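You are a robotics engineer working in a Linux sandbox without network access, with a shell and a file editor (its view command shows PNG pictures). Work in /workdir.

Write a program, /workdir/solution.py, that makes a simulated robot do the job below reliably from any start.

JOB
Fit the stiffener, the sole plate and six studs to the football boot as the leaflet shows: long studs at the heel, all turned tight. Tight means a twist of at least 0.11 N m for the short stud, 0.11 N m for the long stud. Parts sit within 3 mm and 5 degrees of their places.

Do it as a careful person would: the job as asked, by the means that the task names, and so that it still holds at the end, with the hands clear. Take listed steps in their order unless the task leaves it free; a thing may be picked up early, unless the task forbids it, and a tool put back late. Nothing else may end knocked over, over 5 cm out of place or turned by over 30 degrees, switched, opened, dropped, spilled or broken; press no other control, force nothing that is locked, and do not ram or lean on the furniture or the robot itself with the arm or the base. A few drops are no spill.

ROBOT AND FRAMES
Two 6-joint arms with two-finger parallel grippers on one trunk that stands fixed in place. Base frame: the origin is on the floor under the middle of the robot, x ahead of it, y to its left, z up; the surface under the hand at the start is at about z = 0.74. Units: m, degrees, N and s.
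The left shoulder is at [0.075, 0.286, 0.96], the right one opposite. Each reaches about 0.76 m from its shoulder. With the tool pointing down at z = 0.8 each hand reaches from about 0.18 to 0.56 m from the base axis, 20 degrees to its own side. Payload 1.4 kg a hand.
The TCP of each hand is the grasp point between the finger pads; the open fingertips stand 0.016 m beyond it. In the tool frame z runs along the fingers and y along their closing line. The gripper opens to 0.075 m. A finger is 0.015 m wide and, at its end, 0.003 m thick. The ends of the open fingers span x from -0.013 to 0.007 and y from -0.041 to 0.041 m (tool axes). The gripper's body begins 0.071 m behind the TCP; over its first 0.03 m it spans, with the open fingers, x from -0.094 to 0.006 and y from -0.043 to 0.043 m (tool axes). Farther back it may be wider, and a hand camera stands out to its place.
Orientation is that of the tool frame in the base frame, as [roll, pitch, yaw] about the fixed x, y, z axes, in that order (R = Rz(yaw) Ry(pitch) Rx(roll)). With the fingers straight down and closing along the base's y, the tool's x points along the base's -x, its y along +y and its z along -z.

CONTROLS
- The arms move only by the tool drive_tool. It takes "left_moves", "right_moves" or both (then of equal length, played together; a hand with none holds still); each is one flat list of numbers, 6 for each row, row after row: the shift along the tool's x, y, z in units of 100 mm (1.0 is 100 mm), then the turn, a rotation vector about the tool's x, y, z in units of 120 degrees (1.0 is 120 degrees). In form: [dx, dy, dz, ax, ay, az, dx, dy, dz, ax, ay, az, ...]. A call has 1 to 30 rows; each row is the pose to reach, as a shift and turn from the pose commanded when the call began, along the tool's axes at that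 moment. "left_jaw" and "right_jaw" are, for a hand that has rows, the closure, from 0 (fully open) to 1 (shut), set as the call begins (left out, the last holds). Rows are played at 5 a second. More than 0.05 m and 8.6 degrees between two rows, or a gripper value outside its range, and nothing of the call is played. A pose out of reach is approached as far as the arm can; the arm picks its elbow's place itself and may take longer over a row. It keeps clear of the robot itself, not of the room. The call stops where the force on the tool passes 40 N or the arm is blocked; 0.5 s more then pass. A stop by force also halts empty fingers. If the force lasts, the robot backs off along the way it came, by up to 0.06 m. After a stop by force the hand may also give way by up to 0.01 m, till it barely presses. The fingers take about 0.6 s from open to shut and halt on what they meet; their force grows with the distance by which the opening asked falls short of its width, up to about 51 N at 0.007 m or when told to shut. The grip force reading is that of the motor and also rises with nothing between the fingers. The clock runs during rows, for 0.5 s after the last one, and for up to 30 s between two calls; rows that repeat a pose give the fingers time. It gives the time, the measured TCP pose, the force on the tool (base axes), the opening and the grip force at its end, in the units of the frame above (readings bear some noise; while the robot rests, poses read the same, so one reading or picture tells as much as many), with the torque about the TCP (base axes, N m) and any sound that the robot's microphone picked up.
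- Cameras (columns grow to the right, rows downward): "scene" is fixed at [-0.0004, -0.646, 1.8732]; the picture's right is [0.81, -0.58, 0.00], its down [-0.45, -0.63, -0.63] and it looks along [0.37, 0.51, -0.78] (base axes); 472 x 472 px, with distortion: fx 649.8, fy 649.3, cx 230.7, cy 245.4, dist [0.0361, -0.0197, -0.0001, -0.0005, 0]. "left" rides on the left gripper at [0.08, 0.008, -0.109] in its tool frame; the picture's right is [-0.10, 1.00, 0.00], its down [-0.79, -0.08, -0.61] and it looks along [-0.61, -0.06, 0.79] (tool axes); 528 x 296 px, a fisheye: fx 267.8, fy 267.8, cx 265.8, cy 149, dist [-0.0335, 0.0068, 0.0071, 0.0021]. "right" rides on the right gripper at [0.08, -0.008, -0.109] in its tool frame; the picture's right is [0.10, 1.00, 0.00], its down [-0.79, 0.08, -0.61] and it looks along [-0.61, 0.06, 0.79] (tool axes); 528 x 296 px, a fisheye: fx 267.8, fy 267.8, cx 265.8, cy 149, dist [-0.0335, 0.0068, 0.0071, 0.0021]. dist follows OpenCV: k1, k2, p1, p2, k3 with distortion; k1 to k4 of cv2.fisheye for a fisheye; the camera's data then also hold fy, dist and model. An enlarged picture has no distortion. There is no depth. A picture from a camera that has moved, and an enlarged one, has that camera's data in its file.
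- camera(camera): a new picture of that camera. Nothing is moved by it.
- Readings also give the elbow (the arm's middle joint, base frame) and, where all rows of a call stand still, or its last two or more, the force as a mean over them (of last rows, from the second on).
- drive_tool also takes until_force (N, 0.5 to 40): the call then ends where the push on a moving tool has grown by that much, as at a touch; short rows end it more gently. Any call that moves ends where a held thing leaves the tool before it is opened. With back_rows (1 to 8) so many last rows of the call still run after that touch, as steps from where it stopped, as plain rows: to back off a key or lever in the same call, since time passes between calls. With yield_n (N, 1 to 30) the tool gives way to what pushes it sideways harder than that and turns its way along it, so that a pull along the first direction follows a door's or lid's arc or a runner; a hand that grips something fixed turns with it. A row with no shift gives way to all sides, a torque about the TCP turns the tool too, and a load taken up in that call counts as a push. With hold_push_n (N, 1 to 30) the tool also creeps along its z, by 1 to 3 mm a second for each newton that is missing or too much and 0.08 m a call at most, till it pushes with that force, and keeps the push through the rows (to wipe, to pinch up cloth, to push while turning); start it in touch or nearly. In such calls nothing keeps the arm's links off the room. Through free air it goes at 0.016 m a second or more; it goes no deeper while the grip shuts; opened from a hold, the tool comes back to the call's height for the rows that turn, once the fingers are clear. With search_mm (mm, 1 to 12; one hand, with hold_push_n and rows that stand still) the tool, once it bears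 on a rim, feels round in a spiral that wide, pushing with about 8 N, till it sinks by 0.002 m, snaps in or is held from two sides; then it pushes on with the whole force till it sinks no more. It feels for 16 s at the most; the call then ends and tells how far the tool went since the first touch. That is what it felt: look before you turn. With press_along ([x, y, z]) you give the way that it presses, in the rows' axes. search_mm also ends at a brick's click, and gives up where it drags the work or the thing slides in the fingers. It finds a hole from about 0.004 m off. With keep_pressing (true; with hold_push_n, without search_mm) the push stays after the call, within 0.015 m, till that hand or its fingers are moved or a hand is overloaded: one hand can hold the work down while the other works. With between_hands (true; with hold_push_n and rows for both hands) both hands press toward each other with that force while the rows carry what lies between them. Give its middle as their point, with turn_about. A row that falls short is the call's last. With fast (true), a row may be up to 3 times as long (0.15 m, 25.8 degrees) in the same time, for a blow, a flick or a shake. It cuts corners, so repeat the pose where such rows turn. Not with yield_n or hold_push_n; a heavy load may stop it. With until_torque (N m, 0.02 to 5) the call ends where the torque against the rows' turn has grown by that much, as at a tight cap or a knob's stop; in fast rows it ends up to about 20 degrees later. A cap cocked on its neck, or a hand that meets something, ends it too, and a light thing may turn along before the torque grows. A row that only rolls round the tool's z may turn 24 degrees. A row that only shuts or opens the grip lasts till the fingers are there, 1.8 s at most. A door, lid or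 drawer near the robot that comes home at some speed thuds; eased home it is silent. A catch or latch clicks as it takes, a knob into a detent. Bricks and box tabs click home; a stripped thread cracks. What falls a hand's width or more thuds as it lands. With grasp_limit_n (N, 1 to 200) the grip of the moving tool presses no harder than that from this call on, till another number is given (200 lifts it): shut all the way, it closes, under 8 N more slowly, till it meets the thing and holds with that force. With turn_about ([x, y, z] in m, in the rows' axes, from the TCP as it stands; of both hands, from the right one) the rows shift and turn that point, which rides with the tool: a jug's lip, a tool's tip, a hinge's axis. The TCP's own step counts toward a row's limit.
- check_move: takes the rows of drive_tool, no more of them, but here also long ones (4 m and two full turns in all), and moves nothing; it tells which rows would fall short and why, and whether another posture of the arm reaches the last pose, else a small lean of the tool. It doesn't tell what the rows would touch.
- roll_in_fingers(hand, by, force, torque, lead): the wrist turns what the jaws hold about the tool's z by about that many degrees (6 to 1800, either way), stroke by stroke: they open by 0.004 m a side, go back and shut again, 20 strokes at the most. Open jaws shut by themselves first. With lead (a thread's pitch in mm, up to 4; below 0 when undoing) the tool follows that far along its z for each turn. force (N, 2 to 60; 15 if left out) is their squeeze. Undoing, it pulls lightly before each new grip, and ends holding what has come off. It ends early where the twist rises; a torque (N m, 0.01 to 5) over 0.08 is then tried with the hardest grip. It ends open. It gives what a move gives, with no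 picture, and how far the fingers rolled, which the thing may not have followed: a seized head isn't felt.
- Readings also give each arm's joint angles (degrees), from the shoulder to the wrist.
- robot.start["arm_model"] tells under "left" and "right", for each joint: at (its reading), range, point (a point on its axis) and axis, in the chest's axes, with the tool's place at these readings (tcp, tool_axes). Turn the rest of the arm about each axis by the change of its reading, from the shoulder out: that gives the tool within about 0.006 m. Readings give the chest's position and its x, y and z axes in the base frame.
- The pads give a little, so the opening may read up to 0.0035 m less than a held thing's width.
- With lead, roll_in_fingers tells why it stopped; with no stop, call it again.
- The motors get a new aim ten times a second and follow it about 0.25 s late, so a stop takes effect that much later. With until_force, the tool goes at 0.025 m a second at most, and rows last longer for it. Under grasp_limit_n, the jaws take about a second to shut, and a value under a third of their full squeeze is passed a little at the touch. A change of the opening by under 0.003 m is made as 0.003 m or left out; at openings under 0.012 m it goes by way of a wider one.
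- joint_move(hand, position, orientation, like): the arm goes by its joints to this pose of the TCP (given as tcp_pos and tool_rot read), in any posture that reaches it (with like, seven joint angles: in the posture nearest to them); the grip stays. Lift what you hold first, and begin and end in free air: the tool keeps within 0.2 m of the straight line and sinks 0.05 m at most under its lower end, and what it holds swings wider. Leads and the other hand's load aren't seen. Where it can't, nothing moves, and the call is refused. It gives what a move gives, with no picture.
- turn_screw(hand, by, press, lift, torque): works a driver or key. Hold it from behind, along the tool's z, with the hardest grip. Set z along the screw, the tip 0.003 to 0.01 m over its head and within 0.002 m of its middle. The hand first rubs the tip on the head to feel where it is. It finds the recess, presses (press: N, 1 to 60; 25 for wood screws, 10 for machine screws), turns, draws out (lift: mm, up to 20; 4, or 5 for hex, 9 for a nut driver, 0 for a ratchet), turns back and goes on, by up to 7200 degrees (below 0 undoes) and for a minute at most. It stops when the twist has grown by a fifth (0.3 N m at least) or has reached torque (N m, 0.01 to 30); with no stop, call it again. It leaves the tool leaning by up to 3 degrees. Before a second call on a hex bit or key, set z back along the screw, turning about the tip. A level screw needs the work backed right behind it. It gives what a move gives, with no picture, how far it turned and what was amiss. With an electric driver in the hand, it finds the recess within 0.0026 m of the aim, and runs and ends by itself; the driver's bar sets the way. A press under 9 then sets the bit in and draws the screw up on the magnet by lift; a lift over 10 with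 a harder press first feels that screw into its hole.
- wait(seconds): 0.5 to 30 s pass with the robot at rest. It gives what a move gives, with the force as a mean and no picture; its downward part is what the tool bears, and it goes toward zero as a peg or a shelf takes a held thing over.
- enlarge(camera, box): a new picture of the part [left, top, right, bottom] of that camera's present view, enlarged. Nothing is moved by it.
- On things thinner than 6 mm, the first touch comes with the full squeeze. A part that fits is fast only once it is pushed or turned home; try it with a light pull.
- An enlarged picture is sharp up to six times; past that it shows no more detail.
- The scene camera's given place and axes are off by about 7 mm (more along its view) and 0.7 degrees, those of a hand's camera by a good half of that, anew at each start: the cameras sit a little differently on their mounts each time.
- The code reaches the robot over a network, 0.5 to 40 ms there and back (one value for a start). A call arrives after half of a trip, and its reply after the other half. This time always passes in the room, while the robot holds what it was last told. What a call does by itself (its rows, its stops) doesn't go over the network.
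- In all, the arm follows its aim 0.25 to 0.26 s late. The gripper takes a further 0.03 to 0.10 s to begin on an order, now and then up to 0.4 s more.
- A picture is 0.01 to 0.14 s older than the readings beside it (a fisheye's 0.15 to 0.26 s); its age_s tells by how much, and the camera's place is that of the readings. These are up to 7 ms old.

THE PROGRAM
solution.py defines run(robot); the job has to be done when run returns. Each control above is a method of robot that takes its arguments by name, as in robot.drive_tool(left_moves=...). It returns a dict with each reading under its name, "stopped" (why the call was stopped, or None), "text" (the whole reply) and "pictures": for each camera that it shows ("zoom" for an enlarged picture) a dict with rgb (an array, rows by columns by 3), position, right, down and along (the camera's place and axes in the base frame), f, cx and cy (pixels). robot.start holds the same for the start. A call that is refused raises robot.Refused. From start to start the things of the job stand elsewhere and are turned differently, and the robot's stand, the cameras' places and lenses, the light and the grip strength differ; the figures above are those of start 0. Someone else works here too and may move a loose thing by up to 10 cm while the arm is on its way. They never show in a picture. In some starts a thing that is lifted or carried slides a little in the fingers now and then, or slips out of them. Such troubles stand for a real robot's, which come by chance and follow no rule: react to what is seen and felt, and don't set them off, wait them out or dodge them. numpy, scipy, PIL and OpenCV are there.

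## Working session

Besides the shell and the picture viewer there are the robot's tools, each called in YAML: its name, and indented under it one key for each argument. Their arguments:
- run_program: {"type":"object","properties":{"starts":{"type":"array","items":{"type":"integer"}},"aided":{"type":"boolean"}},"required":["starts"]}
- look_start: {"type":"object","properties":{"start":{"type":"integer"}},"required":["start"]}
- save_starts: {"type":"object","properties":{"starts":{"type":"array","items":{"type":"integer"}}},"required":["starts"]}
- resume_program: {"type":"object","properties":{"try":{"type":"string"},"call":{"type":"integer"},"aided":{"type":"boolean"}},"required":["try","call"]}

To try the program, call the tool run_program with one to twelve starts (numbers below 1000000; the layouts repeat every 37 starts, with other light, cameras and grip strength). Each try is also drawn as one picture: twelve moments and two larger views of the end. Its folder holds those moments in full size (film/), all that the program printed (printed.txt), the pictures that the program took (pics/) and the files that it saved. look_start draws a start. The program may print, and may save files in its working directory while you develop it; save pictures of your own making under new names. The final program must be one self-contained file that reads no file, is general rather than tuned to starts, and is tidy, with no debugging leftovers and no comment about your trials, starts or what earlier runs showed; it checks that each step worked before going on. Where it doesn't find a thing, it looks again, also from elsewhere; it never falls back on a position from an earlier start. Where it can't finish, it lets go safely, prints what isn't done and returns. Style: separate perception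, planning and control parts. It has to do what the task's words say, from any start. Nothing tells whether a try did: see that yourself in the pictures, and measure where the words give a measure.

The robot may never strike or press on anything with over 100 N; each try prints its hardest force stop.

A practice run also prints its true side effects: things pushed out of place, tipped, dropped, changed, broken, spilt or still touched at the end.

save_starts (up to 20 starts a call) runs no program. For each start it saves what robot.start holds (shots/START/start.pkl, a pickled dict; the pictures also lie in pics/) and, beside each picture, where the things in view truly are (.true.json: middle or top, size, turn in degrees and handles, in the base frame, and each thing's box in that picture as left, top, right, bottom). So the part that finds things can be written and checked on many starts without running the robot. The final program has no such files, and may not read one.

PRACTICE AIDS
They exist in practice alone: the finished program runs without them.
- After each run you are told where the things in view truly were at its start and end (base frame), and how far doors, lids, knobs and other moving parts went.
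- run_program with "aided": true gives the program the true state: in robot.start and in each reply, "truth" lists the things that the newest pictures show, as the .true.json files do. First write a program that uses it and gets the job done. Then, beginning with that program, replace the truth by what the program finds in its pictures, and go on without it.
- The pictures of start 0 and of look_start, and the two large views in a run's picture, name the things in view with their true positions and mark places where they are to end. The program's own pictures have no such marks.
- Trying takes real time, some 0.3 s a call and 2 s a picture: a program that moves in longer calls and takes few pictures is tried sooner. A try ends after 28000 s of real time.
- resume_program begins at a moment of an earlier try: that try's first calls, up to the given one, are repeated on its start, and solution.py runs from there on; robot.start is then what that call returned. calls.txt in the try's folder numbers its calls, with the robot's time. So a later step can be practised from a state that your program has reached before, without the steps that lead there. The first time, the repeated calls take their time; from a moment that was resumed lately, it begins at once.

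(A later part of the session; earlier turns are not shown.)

```bash
cd /workdir && cat src/d_planning.py
```

```text
# ====================================================================== planning
# Joints: base, shoulder, elbow, wrist pitch, wrist yaw, wrist roll.

UPPER_ARM, FOREARM, WRIST = 0.264, np.array([0.245, 0, 0.06]), 0.074
HAND = np.array([0.044, 0, 0.1663])
FLANGE_TO_TOOL = np.array([[0, 0, 1.0], [0, 1, 0], [-1, 0, 0]])
BASE = {"left": np.array([0.06, 0.3, 0.96]), "right": np.array([0.06, -0.3, 0.96])}
JOINT_AXES = (2, 1, 1, 1, 2, 2)
WRIST_RANGE = np.array([81, 81, 111])
AIM_RANGE = np.array([180, 180, 171, 87, 87, 117])
CAMERA = np.array([0.08, 0, -0.109])
TRUNK_FRONT, TRUNK_TOP, COLUMN = 0.215, 0.9, 0.115  # how near the hand's camera may come to the robot itself
STIFFNESS = np.radians([80, 80, 80, 10, 10, 10])  # N m for each degree
CRUISE_Z = SOLE_Z + 0.068
RIB_GRIP_Z, LUG_GRIP_Z, STUD_GRIP_Z = 4.2 * MM, 6.9 * MM, 2.6 * MM
TURNING_GRIP_Z = 3.4 * MM
FIRST_TURN, STROKE = 30, 60
STUD_ORDER = (0, 2, 1, 3, 5, 4)
TIGHT = 2 * 0.11  # N m: twice what is asked, as the twist is read only roughly

Grasp = namedtuple("Grasp", "tool gap width")


class Trouble(Exception):
    """A step cannot go on as it is."""


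def attitude(heading, pitch):
    """The tool's axes with upright pads, the fingers leaning from straight down by pitch toward heading."""
    return rot_z(heading) @ rot_y(-pitch) @ np.diag([-1.0, 1, -1])


def corner_pose(place, heading, pitch):
    """The tool's pose that puts the fingertips' lowest corners to both sides of that place."""
    return pose(attitude(heading, pitch), place) @ shift(*-FINGER_CORNER)


def bearing(side, place):
    return np.degrees(np.arctan2(place[1] - BASE[side][1], place[0] - BASE[side][0]))


def links(side, q):
    """The frames of the six joints."""
    steps = [pose(rot_z(q[0]), BASE[side]), pose(rot_y(q[1]), (0.02, 0, 0)), pose(rot_y(q[2] - 90), (0, 0, UPPER_ARM)),
             pose(rot_y(q[3]), FOREARM), pose(rot_z(q[4]), (WRIST, 0, 0)), pose(rot_x(q[5]) @ FLANGE_TO_TOOL)]
    frames = [steps[0]]
    for step in steps[1:]:
        frames.append(frames[-1] @ step)
    return frames


def forward(side, q):
    return links(side, q)[-1] @ shift(*HAND)


def solve_joints(side, tool):
    """The joints for a pose of the tool, or None if it is too far."""
    wrist = carry(tool, -HAND) - BASE[side]
    base = np.degrees(np.arctan2(wrist[1], wrist[0]))
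    fingers = rot_z(-base) @ tool[:3, 2]
    dip, yaw = np.arctan2(-fingers[2], fingers[0]), np.degrees(np.arcsin(fingers[1]))
    out, up = np.hypot(*wrist[:2]) - 0.02 - WRIST * np.cos(dip), wrist[2] + WRIST * np.sin(dip)
    fore = norm(FOREARM)
    cosine = (out ** 2 + up ** 2 - UPPER_ARM ** 2 - fore ** 2) / (2 * UPPER_ARM * fore)
    if abs(cosine) > 1:
        return None
    bend = np.arccos(cosine)
    shoulder = np.degrees(np.arctan2(out, up) - np.arctan2(fore * np.sin(bend), UPPER_ARM + fore * cosine))
    elbow = np.degrees(bend + np.arctan2(FOREARM[2], FOREARM[0]))
    rest = (rot_z(base) @ rot_y(np.degrees(dip)) @ rot_z(yaw)).T @ tool[:3, :3] @ FLANGE_TO_TOOL.T
    return np.array([base, shoulder, elbow, np.degrees(dip) - shoulder - elbow + 90, yaw,
                     np.degrees(np.arctan2(rest[2, 1], rest[1, 1]))])


def ease_at(side, tool):
    """About how many degrees the arm has to spare before a joint's limit, a nearly straight elbow or the trunk."""
    q = solve_joints(side, tool)
    if q is None:
        return -np.inf
    camera = carry(tool, CAMERA)
    room = min(max(camera[0] - TRUNK_FRONT, camera[2] - TRUNK_TOP), norm((camera - BASE[side])[:2]) - COLUMN)
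    return min((q[2] - 42) / 2, 162 - q[2], q[1] + 60, *(WRIST_RANGE - np.abs(q[3:])), room / (4 * MM))


def levers(side, q, point):
    """How far a point of the tool goes for one degree of each joint, as columns."""
    frames = links(side, q)
    place = carry(frames[-1], HAND + point)
    return np.radians([np.cross(frame[:3, k], place - frame[:3, 3]) for frame, k in zip(frames, JOINT_AXES)]).T


def weight_torques(side, q):
    """What the arm's own weight does at each joint, in N m."""
    frames = links(side, q)
    at = [frame[:3, 3] for frame in frames]
    masses = [(1.3, (at[1] + at[2]) / 2, 1), (1.0, (at[2] + at[3]) / 2, 2), (0.45, 0.3 * at[3] + 0.7 * at[4], 3),
              (0.4, carry(frames[5], [0, 0, 0.03]), 4), (0.6, carry(frames[5], [0.025, 0, 0.08]), 5)]
    axes = [frame[:3, k] for frame, k in zip(frames, JOINT_AXES)]
    moments = [sum(mass * (centre - at[j]) for mass, centre, link in masses if link >= j) for j in range(6)]
    return np.array([9.81 * (moment[0] * axis[1] - moment[1] * axis[0]) for moment, axis in zip(moments, axes)])


def heft(side, q):
    """The joints' friction against the usual: the shoulder's grows with the weight that it bears."""
    return np.r_[1, (2 + max(2, weight_torques(side, q)[1])) / 11.5, 1, 1, 1, 1]


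class Calibration:
    """Tells the true pose of a hand and its camera from the motors' readings.

    The unknowns are the joints' zeros, their sag under weight, their play, the camera's seat on the
    hand and the place of the boot, which stands still and serves as the target.
    """

    EXPECTED = np.r_[np.zeros(6), 0.08, 0.04, 0.08, 0.3, 0.5, 0.5, 0.13, 0.01, 0.01, 0.06, 0.18, 0.16, np.zeros(10)]
    SPREAD = np.r_[np.full(6, 2.0), 0.02, 0.02, 0.05, 0.2, 0.3, 0.1, 0.06, 0.01, 0.01, 0.06, 0.1, 0.1,
                   4, 4, 4, 0.4, 0.4, 0.4, 30, 30, 2.5, 5]

    def __init__(self, side, mount):
        self.side, self.given_mount = side, mount
        self.values = self.EXPECTED.copy()
        self.first_boot, self.fingers, self.records = None, None, []

    def error(self, torques, slack, values=None):
        values = self.values if values is None else values
        return values[:6] + values[6:12] * torques - values[12:18] * slack

    @property
    def play(self):
        return np.maximum(self.values[12:18], 0.02)

    def readings_for(self, true):
        return true - self.error(weight_torques(self.side, true - self.values[:6]), 0.0)

    def mount(self, values=None):
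        values = self.values if values is None else values
        return self.given_mount @ from_twist(np.r_[values[18:21] * MM, np.radians(values[21:24])])

    def boot(self, values=None):
        values = self.values if values is None else values
        return self.first_boot @ level(values[24:27] * MM, values[27])

    @staticmethod
    def _whitener(sighting, millimetres, degrees):
        spread = np.linalg.inv(sighting.information + np.eye(6))
        return np.linalg.cholesky(np.linalg.inv(
            spread + np.diag(np.r_[[millimetres * MM] * 3, [np.radians(degrees)] * 3] ** 2))).T

    def add_fingers(self, sighting):
        self.fingers = (inverse(sighting.pose), self._whitener(sighting, 0.15, 1.0))
        self.solve()

    def add_boot(self, q, torques, slack, sighting):
        if self.first_boot is None:
            seen = forward(self.side, q + self.error(torques, slack)) @ self.mount() @ sighting.pose
            self.first_boot = level([*seen[:2, 3], SOLE_Z], yaw_of(seen))
        self.records.append((q, torques, slack, inverse(sighting.pose), self._whitener(sighting, 0.4, 0.1)))
        self.solve()

    def _misfit(self, values):
        seat = inverse(self.mount(values))
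        parts = [(values - self.EXPECTED) / self.SPREAD]
        if self.fingers:
            parts.append(self.fingers[1] @ to_twist(self.fingers[0] @ seat))
        for q, torques, slack, unseen, whitener in self.records:
            tool = forward(self.side, q + self.error(torques, slack, values))
            parts.append(whitener @ to_twist(unseen @ seat @ inverse(tool) @ self.boot(values)))
        return np.concatenate(parts)

    def solve(self):
        self.values = least_squares(self._misfit, self.values, loss="soft_l1", f_scale=2.0, x_scale=self.SPREAD,
                                    max_nfev=12).x


def corner_of(tool):
    return carry(tool, FINGER_CORNER)


def heading_of(tool):
    return np.degrees(np.arctan2(-tool[0, 1], tool[1, 1]))


def pitch_of(tool):
    fingers = rot_z(-heading_of(tool)) @ tool[:3, 2]
    return np.degrees(np.arctan2(fingers[0], -fingers[2]))


def polar(side, tool):
    """Bearing, distance and height of the fingertips, and the hand's swing from the bearing and its pitch."""
    place = corner_of(tool)
    angle = bearing(side, place)
    return np.array([angle, norm((place - BASE[side])[:2]), place[2], wrap(heading_of(tool) - angle), pitch_of(tool)])


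def within_reach(side, angle, distance, z, swing, pitch, spare=0.0):
    """The pose with these polar figures, but nearer to the arm's base or farther from it if it has to be."""
    tools = [corner_pose([*(BASE[side] + rot_z(angle) @ [distance + change, 0, 0])[:2], z], angle + swing, pitch)
             for change in sorted(np.arange(-25, 11) * 0.01, key=abs) if distance + change > 0.1]
    easy = next((tool for tool in tools if ease_at(side, tool) >= spare), None)
    return max(tools, key=partial(ease_at, side)) if easy is None else easy


def raised(side, tool, z, spare=0.0):
    """The pose with the fingertips at that height."""
    angle, distance, _, swing, pitch = polar(side, tool)
    return within_reach(side, angle, distance, z, swing, pitch, spare)


def route(side, start, goal):
    """Poses that lead from start to goal: up, across above everything on the table, and down."""
    def climb(tool):
        z = corner_of(tool)[2]
        heights = np.linspace(z, CRUISE_Z, 2 + int((CRUISE_Z - z) / 0.03))[1:] if z < CRUISE_Z else []
        return [tool] + [raised(side, tool, height) for height in heights]

    up, down = climb(start), climb(goal)
    first, last = polar(side, up[-1]), polar(side, down[-1])
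    count = int(np.abs((last - first) / [8, 0.06, 0.06, 15, 15]).max()) + 1
    across = [within_reach(side, *figures) for figures in np.linspace(first, last, count + 1)[1:-1]]
    return up[1:] + across + down[::-1]


def backed_off(side, tool, height):
    """The pose from which the shoulder alone lowers the fingertips by that much to this pose."""
    q = solve_joints(side, tool)
    if q is None:
        return shift(z=height) @ tool
    return forward(side, q + np.eye(6)[1] * height / levers(side, q, FINGER_CORNER)[2, 1])


def level_as(goal, tool, point, degrees):
    """The goal, but leaning about the point as the tool does if that is within so many degrees of it."""
    turn = tool[:3, :3] @ goal[:3, :3].T
    lean = turn @ rot_z(-yaw_of(turn))
    centre = carry(goal, point)
    return goal if tilt_of(lean) > degrees else pose(lean, centre) @ shift(*-centre) @ goal


def is_seated(offset):
    """Whether a flat part, that far off its seat, lies in it."""
    return (norm(offset[:2, 3]) < 1.8 * MM and offset[2, 3] < 1.0 * MM and abs(yaw_of(offset)) < 1.8
            and tilt_of(offset) < 2.5)


def balls_at(tool, gap):
    balls = hand_balls(gap)
    return carry(tool, balls[:, :3]), balls[:, 3]


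def on_boot(frame):
    return frame[2, 3] > SOLE_Z - 0.02


def ease_beside_boot(side, tool, gap, boot, margin=0.008):
    """The arm's ease, or the mm by which a hand at the table clears the boot, its stand and the leaflet."""
    centres, radii = balls_at(tool, gap)
    local = carry(inverse(boot), centres)
    room = min((np.linalg.norm(np.maximum(np.abs(local - middle) - half, 0), axis=1) - radii).min()
               for middle, half in BOOT_BOXES)
    return min(ease_at(side, tool), np.inf if on_boot(tool) else (room - margin) / MM)


def room_between(tool, other, gap=0.075):
    (centres, radii), (others, other_radii) = balls_at(tool, gap), balls_at(other, gap)
    return (np.linalg.norm(centres[:, None] - others, axis=2) - radii[:, None] - other_radii).min()


def looking_pose(mount, target, heading, elevation, distance, slant):
    """The pose from which the camera sees the target that many degrees (slant) off the fingers' direction."""
    axes = attitude(heading, 90 - elevation - slant)
    eye = target - distance * rot_z(heading) @ rot_y(elevation)[:, 0]
    return pose(axes, eye - axes @ mount[:3, 3])


def overlook(side, mount, target, distance):
    """A pose that shows the target from well above, clear of the fingers."""
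    tools = [looking_pose(mount, target, bearing(side, target), elevation, distance * share, 18)
             for share in (1, 0.8) for elevation in (*range(64, 25, -4), 70, 76, 82)]
    return max(tools, key=lambda tool: min(6, ease_at(side, tool)))


def watching_pose(side, mount, target, heading, elevation, others):
    """The nearest pose from which to watch the target along about that heading, clear of the other hand's poses."""
    for distance in np.arange(0.22, 0.46, 0.02):
        for turn, rise, slant in product((0, 10, -10), (0, -5), (20, 27, 36)):
            tool = looking_pose(mount, target, heading + turn, elevation + rise, distance, slant)
            if (ease_at(side, tool) > 5 and balls_at(tool, 0.075)[0][:, 2].min() > SOLE_Z + 0.04
                    and min(room_between(tool, other) for other in others) > 0.04):
                return tool
    raise Trouble("the %s camera finds no place to watch from" % side)


def rib_grasp(side, part, boot):
    """How to take the stiffener by its rib so as to lay it in the pocket, or None.

    The jaws may be askew: the light part turns to lie flat between them as they shut.
    """
    options = []
    for ahead, pitch in product((-0.016, 0, 0.016), (38, 42, 46, 50)):
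        grip = corner_pose([ahead, 0, RIB_GRIP_Z], 0, pitch)
        laying = ease_at(side, boot @ shift(*(POCKET + 0.02 * UP)) @ grip)
        for skew, flip in product(range(-30, 31, 5), (0, 180)):
            tool = part @ pose(rot_z(flip)) @ level([ahead, 0, 0], skew) @ shift(-ahead) @ grip
            gap = 0.034 + 0.0005 * abs(skew)
            taking = ease_beside_boot(side, tool, gap, boot, 0.012)
            if taking >= 2 and laying >= 0:
                spare = min(7, taking, laying, ease_at(side, raised(side, tool, CRUISE_Z, 4)))
                cost = 150 * abs(ahead) + 0.2 * abs(skew) + 0.04 * (pitch - 38) ** 2
                options.append((spare - cost, Grasp(tool, gap, RIB_WIDTH)))
    return max(options, key=lambda option: option[0])[1] if options else None


def raking_poses(side, part):
    """Two poses between which the shut fingertips draw one end of the stiffener toward the arm."""
    end = min((carry(part, [x, 0, 5 * MM]) for x in (-0.026, 0.026)), key=lambda p: norm(p - BASE[side]))
    outward = rot_z(bearing(side, end))[:, 0]
    for pitch, roll in ((44, 0), (48, 0), (52, 30), (56, 30)):
        axes = attitude(bearing(side, end), pitch) @ rot_z(roll)
        tools = [pose(axes, end + way * outward) @ shift(*-FINGER_CORNER) for way in (0.022, -0.04)]
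        if ease_at(side, tools[0]) > (2 if pitch < 56 else -3):
            return tools
    raise Trouble("the stiffener lies out of reach")


def lug_grip(lug, heading, pitch):
    """The tool in the plate's frame as it holds a lug: by its ends if the heading is across the plate."""
    return corner_pose([POCKET[0], lug * LUG_OFFSET, LUG_GRIP_Z], heading, pitch)


def lug_grasp(side, part, boot):
    """How to take the plate by the ends of the lug that will lie nearer to the arm, or None."""
    lug = np.sign(carry(inverse(boot), BASE[side])[1])

    def spare(grip):
        return min(10, ease_at(side, part @ grip), ease_at(side, boot @ shift(z=0.03) @ grip))

    grip = max((lug_grip(lug, -lug * 90, pitch) for pitch in (30, 35, 40, 45)), key=spare)
    return Grasp(part @ grip, LUG_LENGTH + 0.018, LUG_LENGTH) if spare(grip) >= 0 else None


def plate_shift(side, part, boot):
    """How to take a plate that lies awkwardly, and the pose in which to let it go at a better place."""
    height = part[2, 3] if not on_boot(part) else boot[2, 3] - SOLE_Z + TABLE_Z
    place, options = [*(BASE[side][:2] + [0.38, 0.03]), height], []
    for lug, heading, pitch, share in product((-1, 1), (0, 90, 180, 270), (20, 30, 42), (0, 0.3, 0.6)):
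        grip = lug_grip(lug, heading, pitch)
        left_over = share * wrap(yaw_of(part) - yaw_of(boot))
        target = level(place, yaw_of(boot) + left_over) @ grip
        spare = min(8, ease_beside_boot(side, part @ grip, 0.058, boot), ease_at(side, target))
        width = LUG_LENGTH if heading % 180 else LUG_THICKNESS
        options.append((spare - 0.05 * abs(left_over) + 10 * width, Grasp(part @ grip, width + 0.018, width), target))
    return max(options, key=lambda option: option[0])[1:]


def stud_hover(side, place, boot):
    """A pose above a stud in the block from which the camera sees it closely."""
    def merit(swing):
        tool = corner_pose(place + 0.03 * UP, bearing(side, place) + swing, 38)
        return min(5, ease_beside_boot(side, tool, 0.034, boot)) - 0.02 * abs(swing)

    swing = max(range(-90, 91, 15), key=merit)
    return backed_off(side, corner_pose(place, bearing(side, place) + swing, 38), 0.05)


def stud_grasp(side, stud, pitch, boot):
    """The ease of taking a standing stud by two flats with that pitch, and the best heading for it."""
    place = carry(stud, [0, 0, STUD_GRIP_Z])
    ahead = bearing(side, place)
    options = []
    for swing in wrap(yaw_of(stud) - ahead, 60) + np.array([-120, -60, 0, 60, 120]):
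        tool = corner_pose(place, ahead + swing, pitch)
        options.append((min(8, ease_beside_boot(side, tool, 0.032, boot)) - 0.04 * abs(swing), ahead + swing))
    return max(options)


def sweep(side, place, pitch, span):
    """The ease and the lowest heading of the easiest turn of that span round a standing stud."""
    headings = round(bearing(side, place)) + np.arange(-60, 61, 5)
    eases = [ease_at(side, corner_pose(place, heading, pitch)) for heading in headings]
    count = span // 5 + 1
    return max((min(eases[k:k + count]), headings[k]) for k in range(len(headings) - count + 1))


def stud_transfer(side, stud, seat, boot):
    """The pitch, the heading in the block and the heading on the boot with which to move a stud."""
    options = []
    for pitch in (35, 40, 45, 50):
        taking, heading = stud_grasp(side, stud, pitch, boot)
        setting, low = sweep(side, seat[:3, 3], pitch, FIRST_TURN)
        options.append((min(taking, setting) - 0.1 * abs(pitch - 39), pitch, heading, low + FIRST_TURN))
    return max(options)[1:]


def stroke_plan(side, place):
    """The pitch and the lowest heading for the strokes that turn a stud."""
    options = {pitch: sweep(side, place, pitch, STROKE + 10) for pitch in (35, 40, 45)}
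    pitch = max(options, key=lambda pitch: min(10, options[pitch][0]) - 0.1 * pitch)
    return pitch, options[pitch][1]
```

```bash
cd /workdir && cat src/e_control.py
```

```text
# ====================================================================== control

class Stopped(Trouble):
    """The robot ended a move early."""


class Arm:
    """One arm with its camera. Poses are true ones, as far as the calibration knows.

    The joints are springs with dry friction, so the arm keeps its own aim for each joint and sends that as rows.
    """

    LOOSE = np.array([1, 0, 0, 0, 1, 1])  # joints whose play no weight takes up

    def __init__(self, robot, side):
        self.robot, self.side, self.partner = robot, side, None
        self.slack, self.q = np.zeros(6), None
        picture = robot.start["pictures"][side]
        self.lens = View(picture)
        left, _, right = np.linalg.svd(np.array([picture["right"], picture["down"], picture["along"]]).T)
        camera = pose(left @ right, picture["position"])
        self.calibration = Calibration(side, inverse(self._read_pose(robot.start)) @ camera)
        self._take(robot.start)
        self.aim, self.adrift, self.shut = self.q.copy(), False, False
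        self.lag = {1: np.array([0.3, 1.1, 0.65, 0.8, 0.65, 0.6]), -1: -np.array([0.3, 1.5, 1.0, 0.8, 0.65, 0.6])}
        self.kick = {1: np.array([0.42, 2.0, 1.0, 1.5, 1.1, 1.0]), -1: np.array([0.42, 2.3, 1.9, 1.5, 1.1, 1.0])}

    # ---- readings

    def _read_pose(self, reply):
        rotation = Rotation.from_euler("xyz", reply[self.side + "_tool_rot"], degrees=True).as_matrix()
        return pose(rotation, reply[self.side + "_tcp_pos"])

    def _take(self, reply):
        """Reads the joints, refined by the tool's place, which is told more finely than they are."""
        angles = np.array(reply[self.side + "_joint angles"])[[0, 1, 3, 4, 5, 6]] - [0, 0, 0, 0, 90, 0]
        q = angles * ([-1, 1, 1, 1, 1, -1] if self.side == "left" else [1, 1, 1, 1, -1, 1])
        slope = levers(self.side, q, np.zeros(3))
        miss = np.array(reply[self.side + "_tcp_pos"]) - forward(self.side, q)[:3, 3]
        q = q + slope.T @ np.linalg.solve(slope @ slope.T + 1e-6 * np.eye(3), miss)
        if self.q is not None:
            self.slack = np.clip(self.slack + (q - self.q) / self.calibration.play, -1, 1)
        self.q, self.gap, self.reply = q, reply[self.side + "_finger_gap"], reply

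    @property
    def rest(self):
        """How far the aim lies from a joint that no spring pulls."""
        return (self.lag[1] + self.lag[-1]) / 2 * heft(self.side, self.q)

    @property
    def friction(self):
        return (self.lag[1] - self.lag[-1]) / 2 * heft(self.side, self.q)

    @property
    def torques(self):
        return weight_torques(self.side, self.q) - STIFFNESS * (self.aim - self.q - self.rest)

    @property
    def joints(self):
        return self.q + self.calibration.error(self.torques, self.slack)

    @property
    def tool(self):
        return forward(self.side, self.joints)

    @property
    def camera(self):
        return self.tool @ self.calibration.mount()

    @property
    def boot(self):
        return self.calibration.boot()

    @property
    def strained(self):
        """Whether a joint is farther from its aim than friction explains."""
        return bool((np.abs(self.aim - self.q - self.rest) > self.friction + 1.2).any())

    @property
    def holds(self):
        return self.shut and self.gap > 2 * MM

    def joints_for(self, tool):
        if ease_at(self.side, tool) < -5:
            raise Trouble("a pose is out of reach of the %s arm" % self.side)
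        return solve_joints(self.side, tool)

    # ---- moves

    def play(self, aims, gap=None, **options):
        """Sends aims for the joints as rows, 30 to a call."""
        for first in range(0, len(aims), 30):
            back = inverse(forward(self.side, self.aim))
            twists = np.array([to_twist(back @ forward(self.side, q)) for q in aims[first:first + 30]])
            options[self.side + "_moves"] = np.c_[twists[:, :3] * 10, np.degrees(twists[:, 3:]) / 120].ravel().tolist()
            if gap is not None:
                options[self.side + "_jaw"], self.shut = float(np.clip(1 - gap / 0.075, 0, 1)), gap == 0
            self._take(self.robot.drive_tool(**options))
            self.aim = np.array(aims[first:first + 30][-1], float)
            cause = self.reply["stopped"] or ("out of reach" if "out of reach" in self.reply["text"] else None)
            if cause or self.adrift:
                self.anchor()
            if cause:
                self.partner._take(self.reply)
                self.partner.anchor()
                raise Stopped("the %s arm was stopped (%s)" % (self.side, cause))

    def anchor(self):
        """Aims the arm at the place where it is; after a stop of either arm its aim is not known."""
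        self.aim, self.adrift = self.q.copy(), False
        tool = forward(self.side, self.aim)
        try:
            self._take(self.robot.joint_move(
                hand=self.side, position=tool[:3, 3].tolist(), like=self.reply[self.side + "_joint angles"],
                orientation=Rotation.from_matrix(tool[:3, :3]).as_euler("xyz", degrees=True).tolist()))
        except self.robot.Refused:
            self.adrift = True

    def rows(self, aims, pace=1.0):
        """Rows from the present aim through these aims, as long as the pace allows."""
        result, last = [], self.aim
        for aim in aims:
            count = 1
            while True:
                between = np.linspace(last, aim, count + 1)
                frames = [forward(self.side, q) for q in between]
                steps = np.array([to_twist(inverse(a) @ b) for a, b in zip(frames, frames[1:])])
                excess = max(np.linalg.norm(steps[:, :3], axis=1).max() / (0.045 * pace),
                             np.degrees(np.linalg.norm(steps[:, 3:], axis=1).max()) / (8 * pace))
                if excess <= 1:
                    break
                count = max(count + 1, int(count * excess))
            result += list(between[1:])
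            last = aim
        return result

    def led(self, way):
        """Aims that lead the joints along a way by as much as play and friction hold them back."""
        aims, last, side = [], self.joints, self.slack
        for q in way:
            share = np.clip((q - last) / 0.3, -1, 1)
            side = np.where(np.abs(share) > 0.3, np.sign(share), side)
            drive = np.where(self.LOOSE & (np.abs(share) < 0.5), 0.5 * side, share)
            lead = ((1 + drive) * self.lag[1] + (1 - drive) * self.lag[-1]) / 2 * heft(self.side, q)
            aim = self.calibration.readings_for(q) + self.calibration.play * side + lead
            aims.append(np.clip(aim, -AIM_RANGE, AIM_RANGE))
            last = q
        return aims

    def move(self, *tools, pace=1.0, gap=None, hold=3, **options):
        """Goes through the poses, straight in the joints from one to the next."""
        self.move_joints([self.joints_for(tool) for tool in tools], pace, gap, hold, **options)

    def move_joints(self, way, pace=1.0, gap=None, hold=3, **options):
        travel = way[-1] - (way[-2] if len(way) > 1 else self.joints)
        aims = self.rows(self.led(way), pace)
        self.play(aims + aims[-1:] * hold, gap, **options)
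        behind = (self.aim - self.q) / heft(self.side, self.q)
        for j in np.nonzero((np.abs(travel) > 2.5) & (not self.strained))[0]:
            lag = self.lag[int(np.sign(travel[j]))]
            lag[j] += 0.25 * np.clip(behind[j] - lag[j], -0.5, 0.5)

    def travel(self, goal, pace=1.0, gap=None):
        self.move(*route(self.side, self.tool, goal), pace=pace, gap=gap)
        if self.strained:
            log("strained", self.aim - self.q)
            self.anchor()
            self.move(goal, pace=0.3)

    def at_ease(self, slack=None):
        """Offsets of the aim that leave each joint well within its friction, and its play taken up."""
        return self.rest + 0.5 * self.LOOSE * self.friction * (self.slack if slack is None else slack)

    def relax(self, lean=0.0):
        """Leaves the joints to their friction; the shoulder still leans down with that share of it."""
        aim = self.q + self.at_ease() + np.eye(6)[1] * lean * self.friction[1]
        self.play(self.rows([aim]) + [aim] * 2)

    def nudge(self, change):
        """Moves joints by less than their friction would let them, with one short kick each.

        The base is drawn along slowly instead, as the heavy arm would coast on through its play.
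        """
        before, change = self.joints, np.clip(change, -1.0, 1.0)
        sign = np.sign(change)
        slack = np.where(sign, sign, self.slack)
        start = self.q + self.calibration.play * (slack - self.slack)
        kick = np.where(sign > 0, self.kick[1], self.kick[-1]) * heft(self.side, self.q)
        peak = np.where(sign, start + sign * kick + change / 0.6, start + self.at_ease())
        after = start + change + self.at_ease(slack)
        drawn = np.linspace(self.q[0] + 0.6 * sign[0] * kick[0], start[0] + change[0] + sign[0] * kick[0],
                            2 + int(abs(start[0] + change[0] - self.q[0]) / 0.12)) if sign[0] else []
        peak[0] = after[0] = drawn[0] if sign[0] else self.aim[0]
        rows = self.rows([peak, after], 1.05)
        if len(rows) > 2 and np.count_nonzero(change) > 1:
            first = np.where(np.arange(6) == np.argmax(np.abs(peak - self.aim) * [1, 2, 1, 0.5, 0.5, 0.1]), change, 0)
            self.nudge(first)
            return self.nudge(change - first)
        if sign[0]:
            rows += [np.r_[base, after[1:]] for base in [*drawn[1:], drawn[-1], drawn[-1]]]
            after[0] = drawn[-1] - 0.4 * sign[0] * kick[0]
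        self.play(rows + [after] * 2)
        went = (self.joints - before) * sign
        for j in np.nonzero(change)[0]:
            kick, short = self.kick[int(sign[j])], abs(change[j]) - went[j]
            stuck = went[j] < min(0.04, 0.4 * abs(change[j]))
            more = (0.1 if j else 0.03) + 0.5 * short if stuck else np.clip(0.5 * short, -0.3, 0.3)
            kick[j] = np.clip(kick[j] + more, 0.1, 3.4)

    def correction(self, goal, point, within, height, degrees):
        """The change of the joints that is still due before the tool is at the goal.

        Small misses are left to the base, the wrist's pitch and, for the height, the shoulder.
        """
        tool, q = self.tool, self.joints
        slope = levers(self.side, q, point)
        if np.degrees(norm(to_twist(inverse(tool) @ goal)[3:])) > degrees:
            change = self.joints_for(goal) - q
            return np.where(np.abs(change) > [0.03, 0.06, 0.08, 0.1, 0.15, 0.15], change, 0)
        change = np.zeros(6)
        change[[0, 1, 3]] = np.linalg.solve(slope[:, [0, 1, 3]], carry(goal, point) - carry(tool, point))
        effect = np.linalg.norm(slope * change, axis=0) / MM
        return np.where(effect > [within, height, 0, within, 0, 0], change, 0)

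    def settle(self, goal, point=FINGER_CORNER, within=0.5, height=0.8, degrees=1.5, tries=12):
        """Brings a point of the tool to its place in the goal pose, within so many mm across and in height."""
        for _ in range(tries):
            change = self.correction(goal, point, within, height, degrees)
            if not change.any():
                return True
            if np.abs(change).max() > 2.0:
                self.move_joints([self.joints + change], pace=0.3)
            else:
                self.nudge(change)
        return False

    def pushing(self, q, newtons):
        """What the aims must lie beyond the joints for the fingertips to push down with that force."""
        return -newtons * np.degrees(levers(self.side, q, FINGER_CORNER)[2]) / STIFFNESS

    def lower(self, depth):
        """Lets the fingertips down by the shoulder alone, or up if the depth is negative."""
        start = self.q + self.at_ease()
        turn = -depth / levers(self.side, self.q, FINGER_CORNER)[2, 1]
        slip = np.sign(depth) * (self.friction[1] + 0.15)
        aims = [start + np.eye(6)[1] * (slip + part) for part in np.linspace(0, turn, 2 + int(abs(depth) / 0.004))]
        self.play(self.rows(aims) + aims[-1:] * 3)

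    def press(self, newtons):
        """Pushes straight down on what the fingers hold against."""
        aim = self.q + self.at_ease() + self.pushing(self.q, newtons) + np.eye(6)[1] * self.friction[1]
        self.play(self.rows([aim], 0.3) + [aim] * 3)

    def swing(self, tool, place, first, last, newtons=0.0, wait=0, gap=None, **options):
        """Takes the hand through that pose, turned from first to last about the upright through the place."""
        angles = np.linspace(first, last, 1 + max(1, int(np.ceil(abs(last - first) / 7))))[1:]
        way = [self.joints_for(level(place, angle) @ shift(*-place) @ tool) for angle in angles]
        aims = [aim + self.pushing(q, newtons) for aim, q in zip(self.led(way), way)]
        self.play([self.aim] * wait + self.rows(aims) + aims[-1:] * 2, gap, **options)

    @property
    def twist(self):
        """The torque on the tool about the upright, with the joints' friction in it."""
        return self.reply[self.side + "_moment"][2]

    def withdraw(self, gap, height):
        """Lets go and lifts the hand."""
        self.grip(gap)
        self.move(backed_off(self.side, self.tool, height), pace=0.4)

    def grip(self, gap, newtons=None, rows=3):
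        """Sets the jaws. A hand that bears on something may be taken as stopped, and is then told again."""
        options = {} if newtons is None else {"grasp_limit_n": newtons}
        try:
            self.play([self.aim] * rows, gap, **options)
        except Stopped:
            self.play([self.aim] * rows, gap, **options)

    # ---- pictures

    def picture(self):
        return View(self.robot.camera(camera=self.side)["pictures"][self.side])

    def close_up(self, points, margin=8 * MM):
        """An enlarged picture of these places."""
        points = carry(inverse(self.camera), points)
        pixels = self.lens.pixels(points)
        border = margin / MM * self.lens.pixels_per_mm(points).max()
        low, high = pixels.min(0) - border, pixels.max(0) + border
        half = np.clip((high - low) / 2, 44, self.lens.size / 2)
        middle = np.clip((low + high) / 2, half, self.lens.size - half)
        box = [int(v) for v in np.r_[middle - half, middle + half]]
        return View(self.robot.enlarge(camera=self.side, box=box)["pictures"]["zoom"])

    def close_ups(self, thing, frame, margin=8 * MM):
        """Enlarged pictures of a thing: a long one in two halves."""
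        points = thing.outline
        halves = [points[points[:, 0] < 0.02], points[points[:, 0] > -0.02]] if thing.marks else [points]
        return [self.close_up(carry(frame, half), margin) for half in halves]

    def blockers(self, solids=()):
        """The gripper and these bodies of the base frame, in the camera's frame."""
        seat, back = inverse(self.calibration.mount()), inverse(self.camera)
        return [solid.moved(seat) for solid in gripper_solids(self.gap)] + [solid.moved(back) for solid in solids]

    def locate(self, views, model, guess, spread, reach_mm=0, turn=0, solids=(), flat=True):
        """Fits a thing near the guessed pose; the sighting's pose is in the base frame.

        It is first sought in its own plane if it is flat, else across the line of sight.
        """
        camera, blockers = self.camera, self.blockers(solids)
        frame = inverse(camera) @ guess
        if reach_mm:
            frame = (slide(views, frame, model, blockers, reach_mm, turn) if flat
                     else slide_across(views, frame, model, blockers, reach_mm))
        wide = (7, 5, 4) if reach_mm >= 15 else ()
        sighting = align(views, frame, model, blockers, spread, wide + (3, 2, 1.3, 0.8, 0.6))
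        return sighting._replace(pose=camera @ sighting.pose)

    def seek(self, views, model, guess, spread, reach_mm, solids):
        """Locates a thing across the line of sight, and three times as widely if that fits poorly."""
        sightings = []
        for width in (1, 3):
            sightings.append(self.locate(views, model, guess, np.multiply(spread, width), reach_mm * width, 0, solids, False))
            if sightings[-1].support > 0.5:
                break
        return max(sightings, key=lambda sighting: sighting.support)


class Wrench:
    """A hand that turns a standing stud by its flats, in strokes that end at the heading low."""

    def __init__(self, arm, pitch, low, heading):
        self.arm, self.pitch, self.low, self.heading = arm, pitch, low, heading
        self.idle, self.snug, self.offset = [], False, np.zeros(3)

    def turn(self, place, heading, **options):
        try:
            self.arm.swing(corner_pose(place, 0, self.pitch), place, self.heading, heading, **options)
            self.heading = heading
        except Stopped:
            self.heading = heading_of(self.arm.tool)
            raise

    @property
    def twist(self):
        """The twist on the stud: what the arm reads beyond the friction of the idle strokes."""
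        return self.arm.twist - (np.median(self.idle) if self.idle else 0.15)

    def stroke(self, place, wary):
        """One stroke, with a light grip till the stud is snug; tells whether it is tight."""
        if not self.snug:
            try:
                self.turn(place, self.low, wait=6, gap=0, grasp_limit_n=12, **({"until_torque": 0.1} if wary else {}))
                self.snug = self.twist > 0.1
                if not self.snug:
                    self.idle.append(self.arm.twist)
            except Stopped:
                log("stroke stopped")
                self.snug = True
            state(self.arm, "turned", place)
        return self.snug and self.tighten(place)

    def tighten(self, place):
        """Goes on in small steps with the hardest grip."""
        self.arm.grip(0, 200, rows=6)
        if abs(self.arm.gap - STUD_FLATS) > 2.5 * MM:
            raise Trouble("the fingers have lost the stud")
        twists = []
        while self.heading > self.low - 3:
            self.turn(place, self.heading - 3)
            twists.append(self.twist)
            state(self.arm, "step %.2f" % twists[-1], place)
            if len(twists) > 1 and min(twists[-2:]) > 0.8 * TIGHT and np.mean(twists[-2:]) > TIGHT:
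                return True
        self.snug = len(twists) < 8 or max(twists[-3:]) > 0.06
        self.arm.relax()
        return False

    def go_back(self, place):
        """Opens and turns back to the next pair of flats, making up for the miss of the time before."""
        self.turn(place + self.offset, self.heading + STROKE, wait=2, gap=0.03)
        state(self.arm, "back", place)
        self.offset = np.clip(self.offset + 0.6 * (place - corner_of(self.arm.tool)), -5 * MM, 5 * MM)
```

```bash
cd /workdir && sed -n 1,290p src/f_job.py
```

```text
# ====================================================================== the job

# What a hand carries: its pose in the hand, the tool's pose when it was taken, and the heading to set it with.
Load = namedtuple("Load", "name held origin heading")

# A stud that stands in its thread: the heading of a pair of flats on the boot, and its height over the plate.
Started = namedtuple("Started", "heading height")

# How far (mm and degrees along each axis) a thing may be from where it is expected.
LYING, STANDING_FAST, HELD = (5, 5, 4, 0.4, 0.4, 3), (2, 2, 2, 0.5, 0.5, 0.5), (4, 4, 3, 1.5, 1.5, 2)


class Job:
    def __init__(self, robot):
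        self.robot = robot
        self.left, self.right = Arm(robot, "left"), Arm(robot, "right")
        self.left.partner, self.right.partner = self.right, self.left
        self.block, self.stock, self.fitted = None, {}, []
        self.last_seen = {STIFFENER.name: BASE["left"] + [0.54, 0, 0], PLATE.name: BASE["left"] + [0.38, 0, 0],
                          STUD_BLOCK.name: BASE["right"] + [0.4, 0.05, 0], BOOT.name: np.array([0.5, 0, SOLE_Z])}
        self.load, self.started, self.carried = None, None, set()

    def seen_by(self, arm, frame):
        """A pose known to the other arm, in this arm's terms; the boot is their common ground."""
        return arm.boot @ inverse(arm.partner.boot) @ frame

    def other_hand(self, arm):
        other = arm.partner
        return [solid.moved(self.seen_by(arm, other.tool)) for solid in gripper_solids(other.gap)]

    def park(self, arm):
        outward = np.sign(BASE[arm.side][1])
        arm.travel(within_reach(arm.side, 15 * outward, 0.28, 1.0, 0, 10))

    def park_both(self):
        """Parks the higher hand first, unless the other one is in its way."""
        higher = max((self.left, self.right), key=lambda arm: corner_of(arm.tool)[2])
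        try:
            self.park(higher)
            self.park(higher.partner)
        except Stopped:
            self.park(higher.partner)
            self.park(higher)

    # ---- finding things

    def spot(self, arm, thing, centre, half):
        """Looks for a thing round a place from where the camera is now."""
        unsure = 1.0 if len(arm.calibration.records) > 3 else 4.0
        hidden = arm.blockers([BOOT_BODY.moved(arm.boot)] if thing.level == TABLE_Z else [])
        for guess in likely_poses(arm.picture(), arm.camera, hidden, thing, centre, half):
            views = arm.close_ups(thing, guess, 25 * MM)
            sighting = arm.locate(views, thing.model, guess, (10, 10, 4 * unsure, 0.7 * unsure, 0.7 * unsure, 5), 18, 6)
            for _ in range(2):
                if sighting.support < 0.85:
                    spread = (10, 10, 2 * unsure, unsure, unsure, 5)
                    sighting = arm.locate(views, thing.model, sighting.pose, spread, 8, 2)
            note(arm, views, "spot " + thing.name, thing.model, sighting)
            if sighting.support > (0.45 if thing is BOOT else 0.83) and sighting.count > 25:
                return sighting.pose
        return None

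    def find(self, arm, thing):
        """Looks for a thing from one place after another, first round the place where it was last seen."""
        near = self.last_seen[thing.name]
        places = [BASE[arm.side] + rot_z(angle) @ [distance, 0, 0]
                  for angle in (0, -30, 30) for distance in (0.42, 0.58, 0.28)]
        for place in [near] + sorted(places, key=lambda place: norm(place[:2] - near[:2])):
            target = np.array([*place[:2], thing.level])
            height = 0.36 if thing is BOOT else 0.42
            arm.travel(overlook(arm.side, arm.calibration.mount(), target, height), gap=0.075)
            frame = None
            if thing.name in self.carried:
                frame = self.spot(arm, thing._replace(level=SOLE_Z), arm.boot[:3, 3], 0.17)
            if frame is None:
                frame = self.spot(arm, thing, target, 0.36)
            if frame is not None:
                self.last_seen[thing.name] = frame[:3, 3]
                return frame
        raise Trouble("the %s is not to be seen" % thing.name)

    def sight(self, arm, thing, frame, spread, reach_mm, turn=0, solids=(), details=()):
        """Sights a thing near that pose, more widely if need be; details are places to enlarge as well."""
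        for reach in (reach_mm, 2 * reach_mm + 4):
            views = arm.close_ups(thing, frame, (6 + reach) * MM)
            views += [arm.close_up([place], (25 + reach) * MM) for place in details]
            sighting = arm.locate(views, thing.model, frame, spread, reach, turn, solids)
            note(arm, views, thing.name, thing.model, sighting)
            if sighting.support > 0.6:
                return sighting
        raise Trouble("the %s camera doesn't see the %s where it should be" % (arm.side, thing.name))

    # ---- getting to know the arms

    def seat_camera(self, arm):
        """Finds from the fingertips where the camera sits on the hand."""
        views = [arm.close_up([carry(arm.tool, [0, side * arm.gap / 2, 8 * MM])], 15 * MM) for side in (-1, 1)]
        sighting = fingers_in(views, inverse(arm.calibration.mount()), arm.gap)
        log("fingers", sighting.support)
        if sighting.support > 0.7:
            arm.calibration.add_fingers(sighting)
        return sighting.support > 0.7

    def calibrate(self, arm):
        """Looks at the boot from many postures to learn how the arm's readings err."""
        outward = np.sign(BASE[arm.side][1])
        for angle in (15, 0, 30):
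            arm.travel(within_reach(arm.side, angle * outward, 0.28, 1.0, 0, angle / 3), gap=0.075)
            if self.seat_camera(arm):
                break
        else:
            raise Trouble("the %s camera doesn't see its fingers" % arm.side)
        boot = self.find(arm, BOOT)
        for inward, aside, height, swing, pitch in (
                (0.09, 0.03, 0.09, 0, 28), (0.05, 0.05, 0.06, 45, 33), (0.05, 0.05, 0.06, -45, 33),
                (0, 0, 0.04, -30, 46), (0, 0, 0.04, 30, 46), (0, 0.08, 0.04, 0, 40), (0.01, -0.06, 0.04, 0, 48),
                (0.07, 0.04, 0.07, 20, 25), (0.02, 0.05, 0.03, -20, 38), (0.03, 0.0, 0.04, 10, 42)):
            place = np.array([boot[0, 3] - inward, boot[1, 3] + aside * outward, SOLE_Z + height])
            angle, distance = polar(arm.side, corner_pose(place, 0, 0))[:2]
            arm.move(within_reach(arm.side, angle, distance, place[2], swing, pitch, 4))
            new = len(arm.calibration.records) < 3
            views = arm.close_ups(BOOT, boot, (15 if new else 5) * MM)
            sighting = arm.locate(views, boot_model, boot, (10, 10, 10, 4, 4, 4), 25 if new else 8, 4 if new else 1)
            for _ in range(2):
                if sighting.support < 0.75:
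                    sighting = arm.locate(views, boot_model, sighting.pose, (10, 10, 10, 4, 4, 4), 15, 2)
            note(arm, views, "calibrate", boot_model, sighting)
            if sighting.support > 0.55:
                arm.calibration.add_boot(arm.q, arm.torques, arm.slack,
                                         sighting._replace(pose=inverse(arm.camera) @ sighting.pose))
                boot = arm.boot
        log("calibration", arm.calibration.values, "misfit", np.sqrt(np.mean(arm.calibration._misfit(arm.calibration.values)[34:] ** 2)), arm.lag)
        if len(arm.calibration.records) < 5:
            raise Trouble("the %s camera doesn't see the boot well" % arm.side)
        self.park(arm)

    # ---- the stiffener and the plate

    def rake(self, arm, part):
        """Draws a far stiffener nearer by one end."""
        first, last = raking_poses(arm.side, part)
        arm.travel(backed_off(arm.side, first, 0.035), gap=0.0)
        first, last = raking_poses(arm.side, self.sight(arm, STIFFENER, part, LYING, 12, 5).pose)
        arm.move(backed_off(arm.side, first, 0.018), pace=0.3)
        arm.settle(first, within=1.5, degrees=3)
        arm.move(*[shift(*(last - first)[:3, 3] * share) @ first for share in (0.25, 0.5, 0.75, 1)], pace=0.2)
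        arm.move(shift(z=0.03) @ last)

    def take(self, arm, thing, part, grasp):
        """Grips a part that lies on the table and lifts it."""
        tool, gap, width = grasp
        grip = inverse(part) @ tool
        arm.travel(backed_off(arm.side, tool, 0.035), gap=gap)
        part = self.sight(arm, thing, part, LYING, 14, 4).pose
        arm.move(shift(z=0.009) @ part @ grip, pace=0.3)
        for _ in range(3):
            arm.settle(part @ grip, within=0.8, degrees=2, tries=6)
            part = self.sight(arm, thing, part, (4, 4, 1.5, 0.4, 0.4, 3), 3, 1).pose
            if not arm.correction(part @ grip, FINGER_CORNER, 1.5, 1.2, 3).any():
                break
        arm.grip(0.0, 200, rows=6)
        log("gap", arm.gap)
        if not width - 4 * MM < arm.gap < width + 1.5 * MM:
            arm.withdraw(gap, 0.03)
            raise Trouble("the fingers missed the %s" % thing.name)
        tool = arm.tool
        part = level(corner_of(tool), wrap(heading_of(tool) - yaw_of(part), 90)) @ shift(*-corner_of(tool)) @ part
        if abs(wrap(heading_of(tool) - yaw_of(part))) > 90 and thing.period == 180:
            part = part @ pose(rot_z(180))
        self.load = Load(thing.name, inverse(tool) @ part, tool, None)
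        self.carried.add(thing.name)
        arm.move(*[raised(arm.side, tool, corner_of(tool)[2] + height, -2) for height in (0.015, 0.04)], pace=0.3)
        if on_boot(part):
            self.park(arm)

    def let_go(self, arm):
        """Takes the push off the load, so that the hand won't drop as it opens, and notes where the load stays."""
        arm.relax(lean=0.4)
        self.last_seen[self.load.name], self.load = corner_of(arm.tool), None

    def put_down(self, arm, tool):
        """Takes the held part to that pose of the tool and lets it go."""
        arm.travel(backed_off(arm.side, tool, 0.012), pace=0.6)
        arm.settle(backed_off(arm.side, tool, 0.007), within=0.8, height=1.5, degrees=3, tries=6)
        arm.lower(0.011)
        self.let_go(arm)
        arm.withdraw(arm.gap + 0.018, 0.035)

    def check_hold(self, arm, thing):
        """Sees how the part lies in the hand, where it may have slid or swung between the pads."""
        views, sightings = arm.close_ups(thing, arm.tool @ self.load.held, 20 * MM), []
        for swing in (0, 5, -5, 11, -11, 18, -18):
            guess = arm.tool @ pose(rot_y(swing), FINGER_CORNER) @ shift(*-FINGER_CORNER) @ self.load.held
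            sightings.append(arm.locate(views, thing.model, guess, (5, 5, 3, 3, 3, 3), 10, 4))
            note(arm, views, thing.name, thing.model, sightings[-1])
            if sightings[-1].support > 0.75:
                break
        best = max(sightings, key=lambda sighting: sighting.support)
        if best.support < 0.6:
            raise Trouble("the %s has slid far in the fingers" % thing.name)
        log("hold", offset(self.load.held, inverse(arm.tool) @ best.pose))
        self.load = self.load._replace(held=inverse(arm.tool) @ best.pose)
        return self.load.held

    def watch_boot(self, watcher, target, heading, elevation, tools):
        """Stations the other arm's camera beside the poses of the hand at work."""
        watcher.travel(watching_pose(watcher.side, watcher.calibration.mount(), carry(watcher.boot, target),
                                     heading, elevation, [self.seen_by(watcher, tool) for tool in tools]), gap=0.075)
        watcher.relax()

    def sight_laying(self, thing, boot, guess, part):
        """Where a part is on the boot; boot is the right arm's sighting, part about where the left arm has it.

        The left camera helps with the stiffener; the plate hides the boot from it.
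        """
        left, right = self.left, self.right
        seen = self.sight(right, thing, boot.pose @ guess, HELD, 3, 1, self.other_hand(right))
        sightings = [relative(seen, boot, right.camera[:3, 3], 0.002)]
        if thing is STIFFENER:
            seen = self.sight(left, thing, part, HELD, 3, 1)
            below = seen.pose @ inverse(sightings[0].pose)
            below = self.sight(left, BOOT, level(below[:3, 3], yaw_of(left.boot)), STANDING_FAST, 4, 0,
                               [solid.moved(seen.pose) for solid in (FLANGE, RIB)])
            sightings.append(relative(seen, below, left.camera[:3, 3], 0.002))
        log("   sightings", [offset(guess, s.pose) for s in sightings])
        return fused(sightings)

    def lay(self, thing, seat, hover, heading, degrees):
        """Brings the held part to its seat on the boot, as the other arm's camera guides it, and lets it go."""
        arm, held = self.left, self.check_hold(self.left, thing)
        goal = arm.boot @ seat @ inverse(held)
        self.watch_boot(self.right, seat[:3, 3], heading, 38, [goal, shift(z=0.07) @ goal])
        under = BOOT if thing is STIFFENER else BOOT._replace(model=stiffened_boot_model)
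        boot = self.sight(self.right, under, self.right.boot, STANDING_FAST, 4)
        arm.travel(backed_off(arm.side, goal, 0.035), pace=0.6)
        held = self.check_hold(arm, thing)
        point, goal = held[:3, 3], arm.boot @ seat @ inverse(held)

        def look():
            """The part's offset from its seat, and the tool's pose that would seat it."""
            part = arm.tool @ held
            where = self.sight_laying(thing, boot, seat @ inverse(goal @ held) @ part, part)
            log("lay", offset(seat, where))
            return inverse(seat) @ where, part @ inverse(where) @ seat @ inverse(held)

        def above(lean):
            return level_as(backed_off(arm.side, goal, hover), arm.tool, point, lean)

        for _ in range(4):
            arm.move(backed_off(arm.side, goal, hover + 0.008), pace=0.3)
            for _ in range(6):
                arm.settle(above(1.5), point, 0.4, 1.5, degrees, tries=5)
                off, goal = look()
                if not arm.correction(above(2.2), point, 0.7, 2.5, 1.4 * degrees).any():
                    break
            arm.lower(off[2, 3] + 0.003)
            arm.press(3)
            log("pressed")
            off, goal = look()
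            if is_seated(off):
                break
            arm.lower(-hover)
        else:
            raise Trouble("the %s doesn't go home" % thing.name)
        part = arm.tool @ held
        self.let_go(arm)
        arm.withdraw(arm.gap + 0.02, 0.035)
        off = inverse(seat) @ self.sight_laying(thing, boot, seat @ off, part)
        log("let go", offset(np.eye(4), off))
        if not is_seated(off):
            raise Trouble("the %s has left its seat" % thing.name)

    def fit_stiffener(self):
        arm = self.left
        for _ in range(4):
            if self.load:
                break
            part = self.find(arm, STIFFENER)
            grasp = rib_grasp(arm.side, part, arm.boot)
            if grasp:
                self.take(arm, STIFFENER, part, grasp)
            else:
                self.rake(arm, part)
        if not self.load:
            raise Trouble("the stiffener stays out of reach")
        self.lay(STIFFENER, shift(*POCKET), 6 * MM, 25, 0.7)

    def fit_plate(self):
```

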